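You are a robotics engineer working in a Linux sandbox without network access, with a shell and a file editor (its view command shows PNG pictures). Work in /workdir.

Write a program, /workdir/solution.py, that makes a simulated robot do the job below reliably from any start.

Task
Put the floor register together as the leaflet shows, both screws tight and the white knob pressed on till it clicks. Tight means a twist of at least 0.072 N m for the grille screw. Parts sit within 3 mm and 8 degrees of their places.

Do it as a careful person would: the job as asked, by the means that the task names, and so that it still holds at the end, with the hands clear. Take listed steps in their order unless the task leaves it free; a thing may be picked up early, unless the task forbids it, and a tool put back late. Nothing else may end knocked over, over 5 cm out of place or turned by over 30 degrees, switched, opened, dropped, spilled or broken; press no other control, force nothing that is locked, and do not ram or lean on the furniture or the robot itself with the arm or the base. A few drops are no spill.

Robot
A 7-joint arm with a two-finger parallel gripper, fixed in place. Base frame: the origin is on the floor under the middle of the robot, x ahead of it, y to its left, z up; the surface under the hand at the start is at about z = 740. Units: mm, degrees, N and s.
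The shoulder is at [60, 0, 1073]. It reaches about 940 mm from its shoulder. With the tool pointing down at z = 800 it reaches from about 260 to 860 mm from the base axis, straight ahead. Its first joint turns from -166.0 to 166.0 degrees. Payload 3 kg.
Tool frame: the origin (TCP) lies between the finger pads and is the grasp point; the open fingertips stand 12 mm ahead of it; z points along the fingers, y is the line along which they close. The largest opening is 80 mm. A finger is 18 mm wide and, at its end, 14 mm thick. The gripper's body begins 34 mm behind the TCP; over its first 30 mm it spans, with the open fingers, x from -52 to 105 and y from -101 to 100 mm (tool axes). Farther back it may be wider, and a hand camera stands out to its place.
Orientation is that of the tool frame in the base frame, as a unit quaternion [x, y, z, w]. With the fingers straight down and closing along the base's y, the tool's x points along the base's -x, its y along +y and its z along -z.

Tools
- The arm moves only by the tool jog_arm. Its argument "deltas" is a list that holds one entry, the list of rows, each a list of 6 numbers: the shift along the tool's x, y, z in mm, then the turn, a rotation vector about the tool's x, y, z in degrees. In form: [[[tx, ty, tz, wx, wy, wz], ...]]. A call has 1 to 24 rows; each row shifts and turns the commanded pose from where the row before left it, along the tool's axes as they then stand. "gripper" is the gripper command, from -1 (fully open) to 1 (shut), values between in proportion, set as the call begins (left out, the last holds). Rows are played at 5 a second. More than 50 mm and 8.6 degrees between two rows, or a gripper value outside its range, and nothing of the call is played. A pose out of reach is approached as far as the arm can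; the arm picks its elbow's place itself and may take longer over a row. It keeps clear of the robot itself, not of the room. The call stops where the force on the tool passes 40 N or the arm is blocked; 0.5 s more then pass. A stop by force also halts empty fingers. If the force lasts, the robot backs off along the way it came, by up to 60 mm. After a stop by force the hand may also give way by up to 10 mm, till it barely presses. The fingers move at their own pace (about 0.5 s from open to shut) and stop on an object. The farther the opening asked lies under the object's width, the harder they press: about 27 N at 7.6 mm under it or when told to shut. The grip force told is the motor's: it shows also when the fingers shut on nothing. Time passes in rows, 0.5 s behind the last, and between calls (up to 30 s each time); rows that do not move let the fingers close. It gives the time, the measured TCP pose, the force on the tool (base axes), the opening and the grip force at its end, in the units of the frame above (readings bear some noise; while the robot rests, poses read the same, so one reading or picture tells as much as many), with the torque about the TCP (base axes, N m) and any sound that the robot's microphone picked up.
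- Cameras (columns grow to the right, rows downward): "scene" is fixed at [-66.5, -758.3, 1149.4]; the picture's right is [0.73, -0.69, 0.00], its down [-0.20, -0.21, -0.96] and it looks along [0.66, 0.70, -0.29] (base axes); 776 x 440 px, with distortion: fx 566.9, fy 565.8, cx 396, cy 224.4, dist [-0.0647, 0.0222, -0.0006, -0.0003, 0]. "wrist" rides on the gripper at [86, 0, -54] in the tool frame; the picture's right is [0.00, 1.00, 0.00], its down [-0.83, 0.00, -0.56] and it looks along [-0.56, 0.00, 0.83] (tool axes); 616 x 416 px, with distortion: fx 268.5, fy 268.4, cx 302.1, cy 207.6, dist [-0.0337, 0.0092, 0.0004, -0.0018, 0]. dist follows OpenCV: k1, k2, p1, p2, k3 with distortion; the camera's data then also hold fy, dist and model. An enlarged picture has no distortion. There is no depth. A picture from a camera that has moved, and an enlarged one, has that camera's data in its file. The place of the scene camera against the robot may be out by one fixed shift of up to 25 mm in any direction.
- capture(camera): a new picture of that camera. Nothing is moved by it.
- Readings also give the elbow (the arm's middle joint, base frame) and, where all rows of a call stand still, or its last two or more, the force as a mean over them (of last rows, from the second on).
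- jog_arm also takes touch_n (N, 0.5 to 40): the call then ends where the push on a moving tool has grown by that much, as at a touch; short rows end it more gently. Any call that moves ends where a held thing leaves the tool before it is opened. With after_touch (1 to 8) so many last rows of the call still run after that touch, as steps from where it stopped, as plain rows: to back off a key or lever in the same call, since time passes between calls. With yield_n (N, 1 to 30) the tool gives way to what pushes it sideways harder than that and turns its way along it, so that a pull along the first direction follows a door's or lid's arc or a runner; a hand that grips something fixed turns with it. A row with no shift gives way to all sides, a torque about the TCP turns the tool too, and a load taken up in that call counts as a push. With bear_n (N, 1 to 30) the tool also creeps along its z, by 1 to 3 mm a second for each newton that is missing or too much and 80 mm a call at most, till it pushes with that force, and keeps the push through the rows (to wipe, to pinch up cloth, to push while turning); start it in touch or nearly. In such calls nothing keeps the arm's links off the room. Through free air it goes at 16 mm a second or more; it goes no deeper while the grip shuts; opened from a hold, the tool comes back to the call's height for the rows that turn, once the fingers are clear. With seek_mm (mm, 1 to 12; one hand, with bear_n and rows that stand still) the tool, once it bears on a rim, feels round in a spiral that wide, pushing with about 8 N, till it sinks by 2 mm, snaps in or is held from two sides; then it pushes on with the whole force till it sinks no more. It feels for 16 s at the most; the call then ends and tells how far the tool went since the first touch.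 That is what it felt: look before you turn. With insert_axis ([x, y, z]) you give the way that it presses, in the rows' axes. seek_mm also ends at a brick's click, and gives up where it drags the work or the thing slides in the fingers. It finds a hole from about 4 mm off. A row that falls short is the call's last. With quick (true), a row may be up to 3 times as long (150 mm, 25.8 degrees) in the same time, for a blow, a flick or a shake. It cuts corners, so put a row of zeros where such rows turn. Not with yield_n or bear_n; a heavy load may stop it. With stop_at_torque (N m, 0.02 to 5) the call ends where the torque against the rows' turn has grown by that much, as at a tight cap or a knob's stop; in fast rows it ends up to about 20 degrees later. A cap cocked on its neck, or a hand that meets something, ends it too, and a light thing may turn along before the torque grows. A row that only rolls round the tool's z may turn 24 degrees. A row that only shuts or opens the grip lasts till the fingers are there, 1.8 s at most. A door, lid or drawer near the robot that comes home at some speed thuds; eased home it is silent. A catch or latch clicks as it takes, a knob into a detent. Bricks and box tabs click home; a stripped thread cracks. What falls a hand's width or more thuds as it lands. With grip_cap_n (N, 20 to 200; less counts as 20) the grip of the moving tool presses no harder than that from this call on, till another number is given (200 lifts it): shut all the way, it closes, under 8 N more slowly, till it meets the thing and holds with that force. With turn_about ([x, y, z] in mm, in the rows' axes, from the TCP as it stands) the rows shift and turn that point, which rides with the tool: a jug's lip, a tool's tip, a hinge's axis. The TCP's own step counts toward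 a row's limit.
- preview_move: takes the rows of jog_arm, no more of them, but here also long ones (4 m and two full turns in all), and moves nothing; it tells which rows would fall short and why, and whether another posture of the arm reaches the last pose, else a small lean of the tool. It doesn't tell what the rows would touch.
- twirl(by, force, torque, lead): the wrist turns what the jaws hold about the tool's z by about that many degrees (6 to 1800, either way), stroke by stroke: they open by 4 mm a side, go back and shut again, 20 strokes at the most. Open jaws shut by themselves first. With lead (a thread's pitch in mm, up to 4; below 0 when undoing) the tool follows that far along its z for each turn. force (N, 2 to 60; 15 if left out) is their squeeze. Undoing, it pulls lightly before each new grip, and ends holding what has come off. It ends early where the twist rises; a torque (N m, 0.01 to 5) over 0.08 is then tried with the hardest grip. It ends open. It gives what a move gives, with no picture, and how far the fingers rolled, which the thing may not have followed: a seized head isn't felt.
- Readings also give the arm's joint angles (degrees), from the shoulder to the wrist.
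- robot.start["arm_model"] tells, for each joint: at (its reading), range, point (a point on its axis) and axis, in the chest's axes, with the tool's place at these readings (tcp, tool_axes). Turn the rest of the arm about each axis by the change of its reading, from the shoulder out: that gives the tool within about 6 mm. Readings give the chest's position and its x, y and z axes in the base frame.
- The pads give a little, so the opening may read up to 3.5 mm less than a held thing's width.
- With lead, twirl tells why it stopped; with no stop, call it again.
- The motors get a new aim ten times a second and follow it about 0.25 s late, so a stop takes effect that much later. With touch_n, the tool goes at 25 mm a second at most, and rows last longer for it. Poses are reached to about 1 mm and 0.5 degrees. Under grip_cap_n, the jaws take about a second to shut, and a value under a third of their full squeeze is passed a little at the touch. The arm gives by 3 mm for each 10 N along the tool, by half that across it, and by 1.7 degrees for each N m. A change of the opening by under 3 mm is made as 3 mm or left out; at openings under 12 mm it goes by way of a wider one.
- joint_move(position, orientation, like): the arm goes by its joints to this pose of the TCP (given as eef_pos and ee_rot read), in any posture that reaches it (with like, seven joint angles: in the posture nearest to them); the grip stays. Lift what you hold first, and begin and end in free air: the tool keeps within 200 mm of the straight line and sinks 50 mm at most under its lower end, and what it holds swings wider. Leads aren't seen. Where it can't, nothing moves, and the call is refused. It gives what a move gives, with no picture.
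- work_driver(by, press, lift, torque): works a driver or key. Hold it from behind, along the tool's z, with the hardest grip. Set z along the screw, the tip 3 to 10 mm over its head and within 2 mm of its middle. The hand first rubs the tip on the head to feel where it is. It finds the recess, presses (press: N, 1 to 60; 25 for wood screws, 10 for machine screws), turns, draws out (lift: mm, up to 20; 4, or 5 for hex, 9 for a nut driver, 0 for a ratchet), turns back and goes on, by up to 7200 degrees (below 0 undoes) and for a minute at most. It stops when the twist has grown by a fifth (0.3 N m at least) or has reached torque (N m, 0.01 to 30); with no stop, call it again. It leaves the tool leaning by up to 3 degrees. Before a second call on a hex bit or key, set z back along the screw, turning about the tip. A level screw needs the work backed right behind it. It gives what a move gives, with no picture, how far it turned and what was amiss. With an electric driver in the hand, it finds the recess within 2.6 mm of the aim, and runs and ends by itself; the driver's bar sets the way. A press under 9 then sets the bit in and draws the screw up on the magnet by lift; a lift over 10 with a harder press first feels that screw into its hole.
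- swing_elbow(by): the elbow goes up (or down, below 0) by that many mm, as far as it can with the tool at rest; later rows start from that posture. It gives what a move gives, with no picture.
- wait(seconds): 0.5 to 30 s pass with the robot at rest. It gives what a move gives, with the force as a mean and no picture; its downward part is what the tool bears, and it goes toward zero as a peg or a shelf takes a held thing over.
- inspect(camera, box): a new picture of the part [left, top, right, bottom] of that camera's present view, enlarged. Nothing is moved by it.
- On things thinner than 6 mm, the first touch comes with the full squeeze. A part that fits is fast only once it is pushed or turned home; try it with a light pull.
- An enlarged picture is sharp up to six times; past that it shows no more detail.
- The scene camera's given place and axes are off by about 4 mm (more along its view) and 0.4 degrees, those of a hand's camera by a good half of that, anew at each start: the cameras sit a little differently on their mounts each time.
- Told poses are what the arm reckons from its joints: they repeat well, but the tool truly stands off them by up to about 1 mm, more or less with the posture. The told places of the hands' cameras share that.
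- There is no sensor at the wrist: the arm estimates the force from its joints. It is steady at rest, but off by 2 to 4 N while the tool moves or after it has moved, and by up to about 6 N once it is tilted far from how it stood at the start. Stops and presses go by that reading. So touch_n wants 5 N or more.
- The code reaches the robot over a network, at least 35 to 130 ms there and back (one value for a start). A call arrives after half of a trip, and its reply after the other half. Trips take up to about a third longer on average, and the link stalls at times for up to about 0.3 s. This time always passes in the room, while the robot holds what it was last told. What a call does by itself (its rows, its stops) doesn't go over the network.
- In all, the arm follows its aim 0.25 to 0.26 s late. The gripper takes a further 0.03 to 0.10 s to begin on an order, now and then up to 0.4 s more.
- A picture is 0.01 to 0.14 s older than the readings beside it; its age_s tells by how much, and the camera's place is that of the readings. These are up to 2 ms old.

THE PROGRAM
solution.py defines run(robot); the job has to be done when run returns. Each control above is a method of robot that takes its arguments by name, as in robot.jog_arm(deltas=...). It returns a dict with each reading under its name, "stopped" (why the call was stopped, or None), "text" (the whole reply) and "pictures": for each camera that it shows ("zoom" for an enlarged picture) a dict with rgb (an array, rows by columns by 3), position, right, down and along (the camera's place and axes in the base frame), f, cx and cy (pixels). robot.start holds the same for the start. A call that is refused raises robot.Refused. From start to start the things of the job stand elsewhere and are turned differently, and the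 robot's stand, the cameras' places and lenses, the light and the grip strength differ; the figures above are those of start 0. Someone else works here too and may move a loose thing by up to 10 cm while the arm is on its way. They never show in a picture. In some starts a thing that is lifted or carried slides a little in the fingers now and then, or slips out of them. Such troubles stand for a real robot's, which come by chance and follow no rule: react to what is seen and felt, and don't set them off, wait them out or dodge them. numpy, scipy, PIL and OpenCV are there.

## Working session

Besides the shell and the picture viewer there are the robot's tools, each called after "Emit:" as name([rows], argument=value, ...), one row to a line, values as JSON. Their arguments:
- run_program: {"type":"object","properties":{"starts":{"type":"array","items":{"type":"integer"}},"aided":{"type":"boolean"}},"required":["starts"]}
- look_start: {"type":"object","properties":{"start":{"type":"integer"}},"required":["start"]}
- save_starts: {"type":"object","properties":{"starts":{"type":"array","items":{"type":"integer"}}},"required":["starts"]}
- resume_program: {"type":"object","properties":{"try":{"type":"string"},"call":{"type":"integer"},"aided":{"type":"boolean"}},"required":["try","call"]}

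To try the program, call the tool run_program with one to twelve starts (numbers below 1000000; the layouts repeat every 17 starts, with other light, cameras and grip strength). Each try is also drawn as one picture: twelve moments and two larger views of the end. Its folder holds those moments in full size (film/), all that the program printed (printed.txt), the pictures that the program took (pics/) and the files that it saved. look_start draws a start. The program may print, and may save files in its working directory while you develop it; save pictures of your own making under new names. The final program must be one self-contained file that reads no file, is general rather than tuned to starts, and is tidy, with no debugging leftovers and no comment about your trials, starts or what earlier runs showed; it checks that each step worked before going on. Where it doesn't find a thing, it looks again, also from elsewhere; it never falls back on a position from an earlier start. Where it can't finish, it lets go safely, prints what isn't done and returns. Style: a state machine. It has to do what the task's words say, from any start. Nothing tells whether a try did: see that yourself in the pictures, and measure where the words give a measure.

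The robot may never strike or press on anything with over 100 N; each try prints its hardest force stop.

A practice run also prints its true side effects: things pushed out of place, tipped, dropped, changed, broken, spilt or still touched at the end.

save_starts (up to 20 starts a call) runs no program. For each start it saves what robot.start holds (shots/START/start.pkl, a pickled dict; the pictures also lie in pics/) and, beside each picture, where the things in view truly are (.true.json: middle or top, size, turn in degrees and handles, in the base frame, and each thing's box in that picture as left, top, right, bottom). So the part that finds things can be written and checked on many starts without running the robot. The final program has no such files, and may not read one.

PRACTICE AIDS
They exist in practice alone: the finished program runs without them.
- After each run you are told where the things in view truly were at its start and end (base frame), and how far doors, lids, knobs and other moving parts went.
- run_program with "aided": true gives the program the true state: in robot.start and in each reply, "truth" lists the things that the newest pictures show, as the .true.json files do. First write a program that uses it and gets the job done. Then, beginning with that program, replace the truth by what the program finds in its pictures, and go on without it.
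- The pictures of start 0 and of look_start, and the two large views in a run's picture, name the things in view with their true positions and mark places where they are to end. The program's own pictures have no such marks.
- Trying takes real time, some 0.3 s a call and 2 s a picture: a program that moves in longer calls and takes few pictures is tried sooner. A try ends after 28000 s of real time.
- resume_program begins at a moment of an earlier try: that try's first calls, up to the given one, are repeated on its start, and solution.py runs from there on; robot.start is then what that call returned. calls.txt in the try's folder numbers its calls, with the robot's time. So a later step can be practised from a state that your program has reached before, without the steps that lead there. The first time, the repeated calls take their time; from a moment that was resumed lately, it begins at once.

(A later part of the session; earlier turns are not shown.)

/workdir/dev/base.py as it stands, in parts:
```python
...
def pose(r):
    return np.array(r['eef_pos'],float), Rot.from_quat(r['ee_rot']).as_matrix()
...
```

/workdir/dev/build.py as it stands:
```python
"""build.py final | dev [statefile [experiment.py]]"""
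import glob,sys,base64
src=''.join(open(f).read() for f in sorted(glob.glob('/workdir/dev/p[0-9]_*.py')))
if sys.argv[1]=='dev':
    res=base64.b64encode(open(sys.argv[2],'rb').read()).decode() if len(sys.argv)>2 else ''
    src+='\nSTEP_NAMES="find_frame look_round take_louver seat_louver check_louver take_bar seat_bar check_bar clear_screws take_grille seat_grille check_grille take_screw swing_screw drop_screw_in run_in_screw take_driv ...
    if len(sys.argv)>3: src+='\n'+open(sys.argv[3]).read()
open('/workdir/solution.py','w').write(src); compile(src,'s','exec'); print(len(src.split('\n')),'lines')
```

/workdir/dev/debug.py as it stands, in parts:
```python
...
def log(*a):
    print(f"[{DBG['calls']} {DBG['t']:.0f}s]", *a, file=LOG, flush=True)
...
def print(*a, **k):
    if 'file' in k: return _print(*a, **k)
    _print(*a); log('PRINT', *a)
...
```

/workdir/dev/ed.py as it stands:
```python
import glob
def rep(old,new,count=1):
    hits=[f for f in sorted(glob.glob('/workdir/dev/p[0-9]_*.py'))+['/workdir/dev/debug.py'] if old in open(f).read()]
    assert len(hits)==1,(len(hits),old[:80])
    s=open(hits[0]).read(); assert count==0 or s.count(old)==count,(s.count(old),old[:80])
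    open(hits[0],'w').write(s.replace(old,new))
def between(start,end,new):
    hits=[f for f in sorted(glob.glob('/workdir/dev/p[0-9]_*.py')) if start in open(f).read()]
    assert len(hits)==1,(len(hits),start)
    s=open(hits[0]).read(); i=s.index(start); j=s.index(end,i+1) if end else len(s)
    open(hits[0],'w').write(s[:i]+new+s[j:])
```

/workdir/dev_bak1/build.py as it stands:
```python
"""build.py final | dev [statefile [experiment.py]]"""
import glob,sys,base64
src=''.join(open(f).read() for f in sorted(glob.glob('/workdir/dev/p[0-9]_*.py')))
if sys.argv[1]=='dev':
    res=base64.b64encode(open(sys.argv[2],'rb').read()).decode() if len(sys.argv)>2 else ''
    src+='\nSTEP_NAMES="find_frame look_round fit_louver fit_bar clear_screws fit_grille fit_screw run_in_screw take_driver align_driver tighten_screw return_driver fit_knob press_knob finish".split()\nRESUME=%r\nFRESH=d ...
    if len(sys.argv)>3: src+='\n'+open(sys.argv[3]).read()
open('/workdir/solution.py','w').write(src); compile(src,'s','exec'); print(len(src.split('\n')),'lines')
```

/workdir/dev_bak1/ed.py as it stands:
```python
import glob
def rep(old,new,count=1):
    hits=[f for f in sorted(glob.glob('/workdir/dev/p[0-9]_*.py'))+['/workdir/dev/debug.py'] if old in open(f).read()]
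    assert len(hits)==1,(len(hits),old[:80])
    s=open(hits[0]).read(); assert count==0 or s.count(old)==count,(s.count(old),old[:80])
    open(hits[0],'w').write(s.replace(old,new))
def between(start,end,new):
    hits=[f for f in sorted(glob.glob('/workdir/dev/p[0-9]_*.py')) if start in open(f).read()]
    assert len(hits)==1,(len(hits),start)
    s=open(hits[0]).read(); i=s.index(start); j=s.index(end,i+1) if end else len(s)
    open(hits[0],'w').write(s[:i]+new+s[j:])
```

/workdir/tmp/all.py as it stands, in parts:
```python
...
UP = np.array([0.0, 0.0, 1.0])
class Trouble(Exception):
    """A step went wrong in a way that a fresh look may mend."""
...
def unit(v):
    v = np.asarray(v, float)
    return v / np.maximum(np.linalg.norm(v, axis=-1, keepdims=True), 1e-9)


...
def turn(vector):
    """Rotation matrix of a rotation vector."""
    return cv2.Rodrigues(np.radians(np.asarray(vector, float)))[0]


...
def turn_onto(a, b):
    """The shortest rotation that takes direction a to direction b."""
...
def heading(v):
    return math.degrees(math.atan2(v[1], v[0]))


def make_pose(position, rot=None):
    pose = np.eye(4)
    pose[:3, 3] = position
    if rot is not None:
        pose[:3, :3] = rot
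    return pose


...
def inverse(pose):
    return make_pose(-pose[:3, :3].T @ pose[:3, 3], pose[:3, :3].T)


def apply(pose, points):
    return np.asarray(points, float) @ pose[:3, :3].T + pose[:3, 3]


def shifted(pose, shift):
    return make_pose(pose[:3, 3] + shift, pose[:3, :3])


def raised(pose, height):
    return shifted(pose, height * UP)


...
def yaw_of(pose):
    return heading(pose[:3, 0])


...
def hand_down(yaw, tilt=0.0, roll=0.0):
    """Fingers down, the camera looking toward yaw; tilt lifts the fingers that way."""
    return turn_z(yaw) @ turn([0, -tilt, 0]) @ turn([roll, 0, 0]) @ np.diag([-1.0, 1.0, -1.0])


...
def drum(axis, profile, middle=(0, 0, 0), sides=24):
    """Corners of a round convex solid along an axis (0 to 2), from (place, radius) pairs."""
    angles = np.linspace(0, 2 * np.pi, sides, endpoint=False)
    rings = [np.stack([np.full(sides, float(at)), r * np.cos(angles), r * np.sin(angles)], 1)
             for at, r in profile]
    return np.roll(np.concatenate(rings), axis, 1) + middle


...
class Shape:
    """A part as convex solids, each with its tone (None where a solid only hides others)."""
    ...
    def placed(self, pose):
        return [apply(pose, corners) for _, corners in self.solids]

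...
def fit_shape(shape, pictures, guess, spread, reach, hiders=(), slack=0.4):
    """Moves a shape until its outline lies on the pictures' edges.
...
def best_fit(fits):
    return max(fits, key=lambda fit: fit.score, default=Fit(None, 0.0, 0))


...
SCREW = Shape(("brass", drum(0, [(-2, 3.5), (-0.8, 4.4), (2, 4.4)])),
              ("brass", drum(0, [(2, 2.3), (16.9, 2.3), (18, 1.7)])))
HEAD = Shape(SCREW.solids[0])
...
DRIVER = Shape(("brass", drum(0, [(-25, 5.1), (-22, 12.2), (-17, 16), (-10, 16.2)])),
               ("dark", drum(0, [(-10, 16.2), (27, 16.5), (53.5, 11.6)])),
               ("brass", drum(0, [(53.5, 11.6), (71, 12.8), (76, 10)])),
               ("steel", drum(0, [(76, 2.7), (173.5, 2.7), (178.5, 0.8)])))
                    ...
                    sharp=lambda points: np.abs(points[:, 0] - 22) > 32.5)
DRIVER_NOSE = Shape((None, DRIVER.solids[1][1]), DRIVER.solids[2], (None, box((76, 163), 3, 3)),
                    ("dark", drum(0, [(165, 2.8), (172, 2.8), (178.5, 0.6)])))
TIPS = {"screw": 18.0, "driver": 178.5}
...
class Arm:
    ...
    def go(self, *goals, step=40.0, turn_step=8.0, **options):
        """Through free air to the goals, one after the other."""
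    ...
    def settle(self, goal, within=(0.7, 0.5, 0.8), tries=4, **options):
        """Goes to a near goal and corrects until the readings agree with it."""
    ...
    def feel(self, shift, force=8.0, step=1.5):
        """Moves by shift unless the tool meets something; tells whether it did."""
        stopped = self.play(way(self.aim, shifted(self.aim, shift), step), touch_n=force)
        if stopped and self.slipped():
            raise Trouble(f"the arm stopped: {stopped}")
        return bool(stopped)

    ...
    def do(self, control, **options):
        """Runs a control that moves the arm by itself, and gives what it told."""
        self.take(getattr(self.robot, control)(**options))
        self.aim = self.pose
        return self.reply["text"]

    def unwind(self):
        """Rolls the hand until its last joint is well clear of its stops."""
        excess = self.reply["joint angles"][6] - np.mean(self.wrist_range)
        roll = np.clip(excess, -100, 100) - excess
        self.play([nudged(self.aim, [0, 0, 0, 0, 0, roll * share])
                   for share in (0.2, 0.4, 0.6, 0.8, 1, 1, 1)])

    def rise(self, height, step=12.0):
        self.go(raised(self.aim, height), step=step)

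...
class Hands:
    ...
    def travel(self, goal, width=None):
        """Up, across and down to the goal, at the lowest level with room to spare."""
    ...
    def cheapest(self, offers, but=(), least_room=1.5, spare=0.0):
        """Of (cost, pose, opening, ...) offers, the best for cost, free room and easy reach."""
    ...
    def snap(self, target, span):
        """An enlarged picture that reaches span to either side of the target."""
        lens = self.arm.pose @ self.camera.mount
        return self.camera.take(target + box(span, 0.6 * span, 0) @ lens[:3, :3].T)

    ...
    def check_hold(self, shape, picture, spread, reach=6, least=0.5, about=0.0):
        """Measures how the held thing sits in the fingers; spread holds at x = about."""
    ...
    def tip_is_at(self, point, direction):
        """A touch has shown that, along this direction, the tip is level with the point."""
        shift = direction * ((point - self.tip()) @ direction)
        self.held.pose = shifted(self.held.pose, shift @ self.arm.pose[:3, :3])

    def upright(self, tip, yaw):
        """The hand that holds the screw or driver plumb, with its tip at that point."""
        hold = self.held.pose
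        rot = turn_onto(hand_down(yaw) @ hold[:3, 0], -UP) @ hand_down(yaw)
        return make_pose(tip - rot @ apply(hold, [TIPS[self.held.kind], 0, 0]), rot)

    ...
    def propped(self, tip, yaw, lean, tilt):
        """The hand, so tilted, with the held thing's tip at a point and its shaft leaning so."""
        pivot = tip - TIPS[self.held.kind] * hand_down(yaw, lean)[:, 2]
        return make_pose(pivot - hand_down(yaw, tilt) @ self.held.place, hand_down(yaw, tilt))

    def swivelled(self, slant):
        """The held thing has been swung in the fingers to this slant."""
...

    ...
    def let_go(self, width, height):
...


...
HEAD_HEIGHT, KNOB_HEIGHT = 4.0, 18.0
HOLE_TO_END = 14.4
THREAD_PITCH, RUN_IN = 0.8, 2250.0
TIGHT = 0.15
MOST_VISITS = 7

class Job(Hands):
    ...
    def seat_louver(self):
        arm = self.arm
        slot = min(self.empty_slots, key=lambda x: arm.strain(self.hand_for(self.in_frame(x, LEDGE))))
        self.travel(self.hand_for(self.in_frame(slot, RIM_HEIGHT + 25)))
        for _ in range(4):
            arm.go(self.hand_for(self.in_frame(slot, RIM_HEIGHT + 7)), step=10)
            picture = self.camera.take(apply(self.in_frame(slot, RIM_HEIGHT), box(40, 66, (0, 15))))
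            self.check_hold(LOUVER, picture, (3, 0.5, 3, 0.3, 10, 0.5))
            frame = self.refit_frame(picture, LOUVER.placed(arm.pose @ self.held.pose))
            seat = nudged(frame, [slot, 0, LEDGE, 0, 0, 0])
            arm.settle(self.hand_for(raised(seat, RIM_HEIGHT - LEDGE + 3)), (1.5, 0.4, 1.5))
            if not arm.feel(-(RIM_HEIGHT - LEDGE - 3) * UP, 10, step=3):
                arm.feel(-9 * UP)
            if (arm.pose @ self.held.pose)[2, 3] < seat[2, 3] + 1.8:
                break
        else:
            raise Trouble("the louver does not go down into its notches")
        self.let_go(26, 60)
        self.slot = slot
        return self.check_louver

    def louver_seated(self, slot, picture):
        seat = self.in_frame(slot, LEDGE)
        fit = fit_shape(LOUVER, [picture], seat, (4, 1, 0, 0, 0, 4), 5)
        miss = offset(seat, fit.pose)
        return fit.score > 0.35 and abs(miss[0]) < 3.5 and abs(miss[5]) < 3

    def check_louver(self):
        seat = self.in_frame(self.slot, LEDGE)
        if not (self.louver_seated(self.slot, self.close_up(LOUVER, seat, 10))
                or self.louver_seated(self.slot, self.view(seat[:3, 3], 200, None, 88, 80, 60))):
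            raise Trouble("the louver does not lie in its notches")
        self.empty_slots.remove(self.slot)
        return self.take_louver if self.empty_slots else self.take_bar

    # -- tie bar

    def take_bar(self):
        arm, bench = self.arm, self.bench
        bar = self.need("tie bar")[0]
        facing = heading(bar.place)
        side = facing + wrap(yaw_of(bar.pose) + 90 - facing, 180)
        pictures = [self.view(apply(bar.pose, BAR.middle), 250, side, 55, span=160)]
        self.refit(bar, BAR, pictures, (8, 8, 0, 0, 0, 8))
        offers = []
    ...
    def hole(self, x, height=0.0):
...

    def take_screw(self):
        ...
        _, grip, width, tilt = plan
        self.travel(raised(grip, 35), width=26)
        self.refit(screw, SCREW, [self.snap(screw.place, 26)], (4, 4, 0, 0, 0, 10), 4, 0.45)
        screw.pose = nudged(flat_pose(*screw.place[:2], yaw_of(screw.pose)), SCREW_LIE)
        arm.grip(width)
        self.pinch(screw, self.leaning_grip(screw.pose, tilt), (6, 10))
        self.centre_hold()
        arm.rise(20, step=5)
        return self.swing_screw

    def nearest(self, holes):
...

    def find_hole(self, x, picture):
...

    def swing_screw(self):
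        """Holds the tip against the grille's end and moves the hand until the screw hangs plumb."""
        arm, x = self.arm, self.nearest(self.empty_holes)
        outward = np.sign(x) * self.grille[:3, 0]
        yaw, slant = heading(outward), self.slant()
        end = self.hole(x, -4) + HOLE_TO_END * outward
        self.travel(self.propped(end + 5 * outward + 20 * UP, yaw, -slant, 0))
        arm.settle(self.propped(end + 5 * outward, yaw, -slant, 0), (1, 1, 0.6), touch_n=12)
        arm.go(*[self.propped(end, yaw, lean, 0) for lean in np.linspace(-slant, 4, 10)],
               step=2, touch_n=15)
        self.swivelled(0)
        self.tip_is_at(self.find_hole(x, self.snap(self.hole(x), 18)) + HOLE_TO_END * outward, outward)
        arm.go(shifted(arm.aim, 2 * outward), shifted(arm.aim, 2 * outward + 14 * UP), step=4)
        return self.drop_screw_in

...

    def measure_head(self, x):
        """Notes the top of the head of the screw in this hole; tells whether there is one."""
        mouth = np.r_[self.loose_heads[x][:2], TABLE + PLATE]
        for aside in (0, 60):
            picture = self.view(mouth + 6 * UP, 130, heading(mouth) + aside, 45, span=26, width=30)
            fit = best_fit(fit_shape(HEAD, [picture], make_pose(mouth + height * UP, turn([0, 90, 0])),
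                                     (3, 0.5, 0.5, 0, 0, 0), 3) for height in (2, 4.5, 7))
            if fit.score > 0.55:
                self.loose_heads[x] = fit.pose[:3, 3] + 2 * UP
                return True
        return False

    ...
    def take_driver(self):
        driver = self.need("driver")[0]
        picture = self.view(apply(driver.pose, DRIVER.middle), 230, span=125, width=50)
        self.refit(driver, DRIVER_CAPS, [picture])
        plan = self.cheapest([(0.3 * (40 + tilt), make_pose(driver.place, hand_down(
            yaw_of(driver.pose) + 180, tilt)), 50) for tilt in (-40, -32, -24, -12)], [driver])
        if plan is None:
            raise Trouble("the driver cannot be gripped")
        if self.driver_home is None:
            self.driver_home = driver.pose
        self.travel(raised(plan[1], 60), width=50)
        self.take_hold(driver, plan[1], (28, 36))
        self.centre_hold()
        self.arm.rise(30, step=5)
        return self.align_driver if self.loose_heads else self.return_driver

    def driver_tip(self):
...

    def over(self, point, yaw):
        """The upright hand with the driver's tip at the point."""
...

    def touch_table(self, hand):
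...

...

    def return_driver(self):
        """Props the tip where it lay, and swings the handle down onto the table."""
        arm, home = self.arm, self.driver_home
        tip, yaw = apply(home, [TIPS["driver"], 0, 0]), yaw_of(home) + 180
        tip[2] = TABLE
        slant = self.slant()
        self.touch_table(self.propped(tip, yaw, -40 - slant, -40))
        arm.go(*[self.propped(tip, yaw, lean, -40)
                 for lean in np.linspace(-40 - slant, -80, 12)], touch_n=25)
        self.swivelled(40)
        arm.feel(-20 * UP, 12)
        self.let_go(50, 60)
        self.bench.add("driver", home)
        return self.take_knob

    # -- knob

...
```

View /workdir/tmp/a.png

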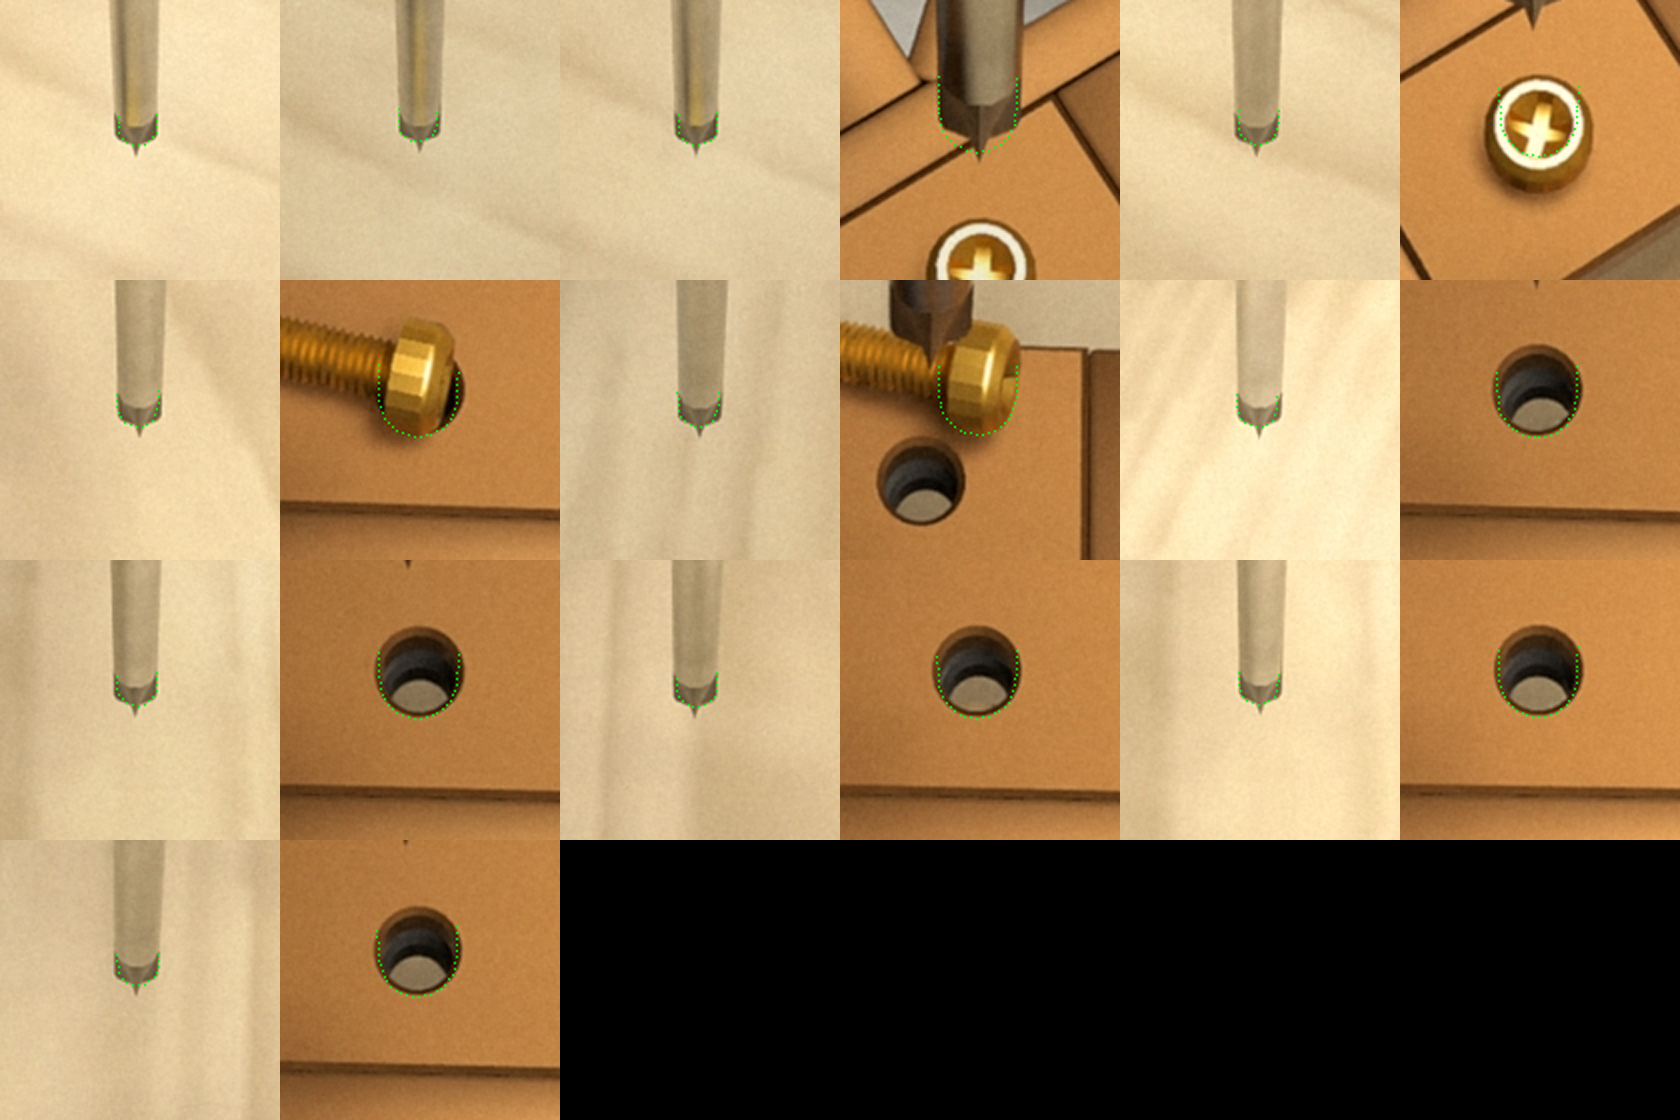

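```bash
cd /workdir && cat > tmp/e.py <<'EOF'
import sys; sys.path.insert(0,'dev')
from ed import *
between('''DRIVER_NOSE = Shape''','''TIPS =''','''BIT = Shape((None, drum(0, [(-100, 2.7), (-16, 2.7)])),
            ("shade", drum(0, [(-15, 2.8), (-7.5, 2.8), (0, 0.4)])))
''')
between('''    def swing_screw(self):''','''    def measure_head''','''    def swing_screw(self, x, outward):
        """Brushes the shank against the grille's end until the screw hangs plumb."""
        arm, yaw = self.arm, heading(outward)
        rot = hand_down(yaw)
        start, low, end = (make_pose(self.hole(x, height) + away * outward - rot @ self.held.place, rot)
                           for away, height in ((36, 4.6), (20, 4.6), (HOLE_TO_END - 1.3, 14)))
        self.travel(raised(start, 22))
        arm.settle(start, (1, 1, 0.6), touch_n=12)
        arm.go(low, end, step=2, touch_n=18)
        self.swivelled(0)
        self.tip_is_at(self.find_hole(x, self.snap(self.hole(x), 18)) + HOLE_TO_END * outward, outward)
        arm.go(shifted(arm.aim, 2 * outward), shifted(arm.aim, 2 * outward + 14 * UP), step=4)

    def insert_screw(self):
        arm, x = self.arm, self.nearest(self.empty_holes)
        outward = np.sign(x) * self.grille[:3, 0]
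        self.swing_screw(x, outward)
        yaw, mouth, spread = heading(outward), self.hole(x), (2.5, 0.7, 0.3, 0, 8, 2)
        for miss in (0, 0, 1, -1, 2, -2):
            arm.go(self.upright(mouth + 9 * UP, yaw), step=5)
            picture = self.snap(mouth + 8 * UP, 26)
            self.check_hold(SCREW, picture, spread, 4, 0.78, TIPS["screw"])
            mouth = self.find_hole(x, picture)
            arm.settle(self.upright(mouth + 2.5 * UP + miss * outward, yaw), (0.4, 0.4, 1))
            touched = arm.feel(-17 * UP, 5, step=1)
            depth = mouth[2] - self.tip()[2]
            log("depth", depth, self.tip() - mouth)
            if not touched:
                raise Trouble("the screw does not reach its thread")
            if depth > 9:
                break
            if depth < 2.5:
                self.tip_is_at(mouth, UP)
                spread = (0.3, 0.7, 2.5, 0, 8, 2)
        else:
            raise Trouble("the screw does not go into its hole")
        self.let_go(18, 30)
        self.empty_holes.remove(x)
        self.loose_heads[x] = mouth
        return self.run_in_screw

''')
rep('return self.swing_screw\n','return self.insert_screw\n')
rep('''            if fit.score > 0.55:
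                self.loose_heads''','''            if fit.score > 0.76:
                self.loose_heads''')
between('''        for _ in range(4):
            slant = self.slant()''','''    def return_driver''','''        for _ in range(4):
            slant = self.slant()
            if abs(slant) > MOST_SLANT:
                lean = math.copysign(20, slant)
                self.touch_table(self.propped(spot, yaw, lean, lean + slant))
                arm.go(make_pose(arm.aim[:3, 3], hand_down(yaw, lean * 0.93)), turn_step=3)
                self.swivelled(0)
                arm.rise(25, step=5)
            self.touch_table(self.over(spot, yaw))
            self.tip_is_at(spot, UP)
            arm.rise(45)
            self.measure_bit()
            if abs(self.slant()) <= MOST_SLANT:
                return self.tighten_screw
        raise Trouble("the driver does not line up with the fingers")

    def measure_bit(self):
        """Finds the driver's tip against the table; the handle stays between the pads."""
        hand, length = self.arm.pose, self.driver_tip()[2]
        picture = self.snap(apply(hand, [0, 0, length]), 52)
        fit = best_fit(fit_shape(BIT, [picture], hand @ make_pose([x, 0, length], turn([0, -90, 0])),
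                                 (0, 1.5, 1, 0, 0, 0), 1.5, slack=0.3) for x in np.arange(-27, 28, 1.5))
        if fit.score < 0.5:
            raise Trouble("the driver's tip is not in sight")
        tip = apply(inverse(hand), fit.pose[:3, 3])
        self.held.pose = make_pose(tip - TIPS["driver"] * unit(tip), turn([0, -90, 0]) @ turn_onto(
            [1, 0, 0], turn([0, 90, 0]) @ tip))
        log("bit", tip, self.driver_tip(), self.slant())

    def tighten_screw(self):
        arm, x = self.arm, self.nearest(self.loose_heads)
        top = self.loose_heads[x]
        plan = self.cheapest([(abs(aside - 70) / 30, self.over(top, heading(top) + aside), 34,
                               heading(top) + aside) for aside in range(-30, 151, 20)], least_room=10)
        if plan is None:
            raise Trouble("no room for the driver at the screw")
        yaw = plan[3]
        self.travel(self.over(top + 28 * UP, yaw))
        fit = fit_shape(HEAD, [self.snap(top, 22)], make_pose(top - 2 * UP, turn([0, 90, 0])),
                        (0, 3, 3, 0, 0, 0), 4, DRIVER.placed(arm.pose @ self.held.pose))
        if fit.score < 0.7:
            print("tighten_screw: the screw's head is not in sight")
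            self.empty_holes.append(x)
            del self.loose_heads[x]
        elif self.drive(x, fit.pose[:3, 3] + 2 * UP, yaw):
            del self.loose_heads[x]
        return self.align_driver if self.loose_heads else self.return_driver

    def drive(self, x, top, yaw):
        """Works the driver on the head whose top is there; tells whether the screw is tight."""
        arm = self.arm
        arm.settle(self.over(top + 11 * UP, yaw), (0.6, 0.5, 1.5), touch_n=10)
        arm.feel(-16 * UP, 5)
        log("touch over top", self.tip() - top)
        tight = False
        if abs(self.tip()[2] - top[2] + 1.5) < 3.5:
            arm.settle(self.over(top + 6 * UP, yaw), (0.6, 0.5, 1.5))
            arm.do("work_driver", by=1440, press=10, lift=4, torque=TIGHT)
            log("tip height", self.tip() - self.hole(x))
            seated = self.hole(x, HEAD_HEIGHT)[2]
            tight = "twist" in str(arm.reply["stopped"]) and self.tip()[2] < seated + 1
            sunk = arm.reply.get("turned", 0) / 360 * THREAD_PITCH
            self.loose_heads[x][2] = max(top[2] - sunk, seated)
        arm.rise(25, step=5)
        arm.unwind()
        return tight

''')
rep('''MOST_VISITS = 7''','''MOST_SLANT = 4.0
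MOST_VISITS = 7''')
rep('''        return self.take_knob

''','''        return self.take_screw if self.empty_holes else self.take_knob

''')
rep('''make_pose(driver.place, hand_down(
            yaw_of(driver.pose) + 180, tilt)), 50)''','''make_pose(apply(driver.pose, [4, 0, 0]), hand_down(
            yaw_of(driver.pose) + 180, tilt)), 50)''')
EOF
python3 tmp/e.py; sed -i 's/swing_screw drop_screw_in/insert_screw/' dev/build.py; ls runs/038_start1/state* | head -20; grep -n "^3[56][0-9] " runs/038_start1/calls.txt | head -12
```

```text
runs/038_start1/state245.pkl
runs/038_start1/state286.pkl
runs/038_start1/state298.pkl
runs/038_start1/state310.pkl
runs/038_start1/state313.pkl
runs/038_start1/state330.pkl
runs/038_start1/state337.pkl
runs/038_start1/state348.pkl
runs/038_start1/state360.pkl
runs/038_start1/state377.pkl
runs/038_start1/state383.pkl
runs/038_start1/state391.pkl
runs/038_start1/state401.pkl
runs/038_start1/state412.pkl
runs/038_start1/state440.pkl
runs/038_start1/state448.pkl
runs/038_start1/state453.pkl
runs/038_start1/state461.pkl
runs/038_start1/state466.pkl
runs/038_start1/state474.pkl
350:350 565.6 s jog_arm
351:351 568.6 s jog_arm
352:352 569.8 s jog_arm
353:353 629.2 s twirl
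354:354 695.5 s twirl
355:355 697.1 s jog_arm
356:356 699.0 s jog_arm
357:357 703.6 s jog_arm
358:358 704.6 s wait
359:359 704.7 s inspect
360:360 708.5 s jog_arm
361:361 709.5 s wait
```

```bash
cd /workdir && ls && wc -l dev/p*.py && cat dev/build.py && cat dev/debug.py
```

```text
dev
dev_bak1
pics
runs
shots
solution.py
start0
tmp
  123 dev/p0_base.py
  300 dev/p1_vision.py
  108 dev/p2_parts.py
  265 dev/p3_arm.py
  278 dev/p4_job.py
  226 dev/p5_steps.py
  304 dev/p6_screws.py
  187 dev/p7_driver.py
   60 dev/p9_run.py
 1851 total
"""build.py final | dev [statefile [experiment.py]]"""
import glob,sys,base64
src=''.join(open(f).read() for f in sorted(glob.glob('/workdir/dev/p[0-9]_*.py')))
if sys.argv[1]=='dev':
    res=base64.b64encode(open(sys.argv[2],'rb').read()).decode() if len(sys.argv)>2 else ''
    src+='\nSTEP_NAMES="find_frame look_round take_louver seat_louver check_louver take_bar seat_bar check_bar clear_screws take_grille seat_grille check_grille take_screw insert_screw run_in_screw take_driver align_driver tighten_screw return_driver take_knob set_knob_on press_knob finish".split()\nRESUME=%r\nFRESH=dict(driver_home=None,loose_heads={},slot=None)\n'%res+open('/workdir/dev/debug.py').read()
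    if len(sys.argv)>3: src+='\n'+open(sys.argv[3]).read()
open('/workdir/solution.py','w').write(src); compile(src,'s','exec'); print(len(src.split('\n')),'lines')


# ======== dev only
import pickle, base64, time, sys, traceback
np.set_printoptions(precision=2, suppress=True, linewidth=200)
DBG = dict(n=0, calls=0, t=0, truth={}, pics=0)
class Spy:
    def __init__(s, r): s.r = r; s.start = r.start; s.Refused = r.Refused
    def __getattr__(s, name):
        f = getattr(s.r, name)
        def call(**kw):
            r = f(**kw); DBG['calls'] += 1; DBG['t'] = r.get('time_s', DBG['t'])
            if name in ('capture', 'inspect'): DBG['pics'] += 1
            if r.get('truth'): DBG['truth'] = r['truth']
            if r.get('stopped') or r.get('heard') or name in ('twirl', 'work_driver'):
                log('   ', name, {k: v for k, v in kw.items() if k != 'deltas'}, '->', r.get('stopped'), r.get('heard') or '', np.array(r['eef_pos']), 'F', np.array(r['ft_force']), 'w', r['grip_width'], r['text'].split('time_s')[0][:400] + ' ... ' + ' | '.join(l for l in r['text'].split('\n')[1:] if l.split(':')[0] not in ('eef_pos', 'ee_rot', 'ft_force', 'grip_width', 'elbow', 'chest position', 'chest axes')) if name != 'jog_arm' else '')
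            return r
        return call
LOG = open('log.txt', 'w')
def log(*a):
    print(f"[{DBG['calls']} {DBG['t']:.0f}s]", *a, file=LOG, flush=True)
_print = print
def print(*a, **k):
    if 'file' in k: return _print(*a, **k)
    _print(*a); log('PRINT', *a)
_fit = fit_shape
PENDING = {}
def report_fit(who, f, shape, pictures, guess, hiders):
    name = next((k for k, v in globals().items() if v is shape), '?')
    DBG['n'] += 1
    log(f"  fit#{DBG['n']} {name} {who} d", offset(guess, f.pose), f'score {f.score:.2f} n {f.count} at', f.pose[:3, 3], f'{yaw_of(f.pose):.1f}')
    if who not in ('find', 'find_leaflet', '<listcomp>'):
        ims = []
        for p in pictures:
            im = np.clip(np.exp(p.logs) - 6, 0, 255); im = (255 * (im / 255) ** 0.7).astype(np.uint8)[:, :, ::-1].copy()
            for tone, pts, px, n in shape.outline(p, f.pose, list(hiders)):
                for q in px: im[int(round(q[1])), int(round(q[0]))] = (0, 255, 0)
            ims.append(cv2.resize(im[::-1, ::-1], (616, 416)) if abs(im.shape[0] - 416) > 3 else np.pad(im[::-1, ::-1], ((0, 4), (0, 4), (0, 0)))[:416, :616])
        cv2.imwrite(f"fit{DBG['n']:03d}_{name}.jpg", np.hstack(ims), [1, 92])
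def fit_shape(shape, pictures, guess, spread, reach, hiders=(), slack=0.4):
    f = _fit(shape, pictures, guess, spread, reach, hiders, slack); who = sys._getframe(1).f_code.co_name
    if who in QUIET: PENDING[id(f)] = (f, shape, pictures, guess, hiders)
    else: report_fit(who, f, shape, pictures, guess, hiders)
    return f
_best = best_fit
def best_fit(fits):
    fits = list(fits); f = _best(fits)
    if id(f) in PENDING: report_fit(sys._getframe(1).f_code.co_name + str([round(g.score, 2) for g in fits[:6]]), *PENDING[id(f)])
    PENDING.clear(); return f
QUIET = ('<genexpr>',)
_settle = Arm.settle
def settle(s, goal, *a, **k):
    c = DBG['calls']; _settle(s, goal, *a, **k); log('   settle', DBG['calls'] - c, 'miss', offset(s.pose, goal), 'aim', offset(s.pose, s.aim)[:3], 'j', np.array(s.reply['joint angles']).round())
Arm.settle = settle
_feel = Arm.feel
def feel(s, shift, *a, **k):
    r = _feel(s, shift, *a, **k); log('   feel', np.array(shift), r, 'h', round(s.height, 2), 'aim', offset(s.pose, s.aim)[:3], 'F', s.reply['ft_force']); return r
Arm.feel = feel
_grip = Arm.grip
def grip(s, w):
    r = _grip(s, w); log('   grip', w, '->', r, s.reply['finger_force']); return r
Arm.grip = grip
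_check = Hands.check_hold
def check_hold(s, *a, **k):
    _check(s, *a, **k); log('   held', s.held.kind, s.held.pose[:3, 3], 'x', s.held.pose[:3, 0] * 57.3, 'y', s.held.pose[:3, 1] * 57.3)
Hands.check_hold = check_hold
_loc = Job.locate_screw
def locate_screw(s, place):
    r = _loc(s, place); log('   locate', apply(inverse(s.bench.pose), place), '->', None if r is None else (apply(inverse(s.bench.pose), r[:3, 3]), r[:3, 0])); return r
Job.locate_screw = locate_screw
_survey = Hands.survey
def survey(s, again=False):
    _survey(s, again); log('SURVEY', again, [(t.kind, *apply(inverse(s.bench.pose), t.place)[:2].round().astype(int).tolist(), round(wrap(yaw_of(t.pose) - yaw_of(s.bench.pose)))) for t in s.bench.things[2:]])
Hands.survey = survey
def snapshot(job, name):
    cam = {k: v for k, v in vars(job.camera).items() if k not in ('robot', 'arm')}
    cam['shot'] = {k: (v if k != 'rgb' else v.shape) for k, v in cam['shot'].items()}
    st = {k: v for k, v in vars(job).items() if k not in ('robot', 'arm', 'camera', 'bench', 'held')}
    bench = job.bench and (job.bench.pose, [(t.kind, t.pose) for t in job.bench.things])
    held = job.held and (job.held.kind, job.held.pose)
    pickle.dump(dict(step=name, cam=cam, st=st, bench=bench, held=held, aim=job.arm.aim, shoulder=job.arm.shoulder, calls=DBG['calls']), open(f"state{DBG['calls']}.pkl", 'wb'))
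def wrap_step(name):
    f = getattr(Job, name)
    def step(job):
        log('STEP', name); DBG['step'] = name; snapshot(job, name)
        try: return f(job)
        except Trouble as e: log('TROUBLE', name, e); raise
    step.__name__ = name; setattr(Job, name, step)
for _n in STEP_NAMES:
    if hasattr(Job, _n): wrap_step(_n)
_run = run
def restore(robot, S):
    job = Job.__new__(Job); job.robot = robot
    job.arm = Arm.__new__(Arm); job.arm.robot = robot; job.arm.take(robot.start); job.arm.aim = S['aim']; job.arm.shoulder = S['shoulder']; job.arm.wrist_range = (-209, 119)
    job.camera = Camera.__new__(Camera); vars(job.camera).update(S['cam'], robot=robot, arm=job.arm); job.camera.shot['rgb'] = np.zeros(job.camera.shot['rgb'], np.uint8)
    vars(job).update(FRESH); vars(job).update(S['st'])
    job.bench = Bench(S['bench'][0]); job.bench.things = [Thing(*t) for t in S['bench'][1]]; job.held = S['held'] and Thing(*S['held'])
    DBG['calls'] = S['calls']
    return job
def run(robot):
    robot = Spy(robot); t0 = time.time()
    try:
        if RESUME:
            S = pickle.loads(base64.b64decode(RESUME)); job = restore(robot, S)
            S['step'] = S['step'].replace('fit_', 'take_')
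            if 'experiment' in globals(): experiment(job)
            else: job.work(getattr(job, S['step']))
        else: _run(robot)
    except Exception:
        log(traceback.format_exc()); _print(traceback.format_exc()[-900:])
    _print(f"calls {DBG['calls']} pics {DBG['pics']} sim {DBG['t']:.0f}s real {time.time() - t0:.0f}s cpu {time.process_time():.0f}s")
_take = Camera.take
TAKES = []
def take(s, *a, **k):
    p = _take(s, *a, **k)
    TAKES.append(dict(call=DBG['calls'], pose=p.pose, tint=p.tint, hiders=p.hiders, hand=s.arm.pose, width=s.arm.width, mount=s.mount, who=sys._getframe(1).f_code.co_name, step=DBG.get('step')))
    pickle.dump(TAKES, open('takes.pkl', 'wb')); return p
Camera.take = take
```

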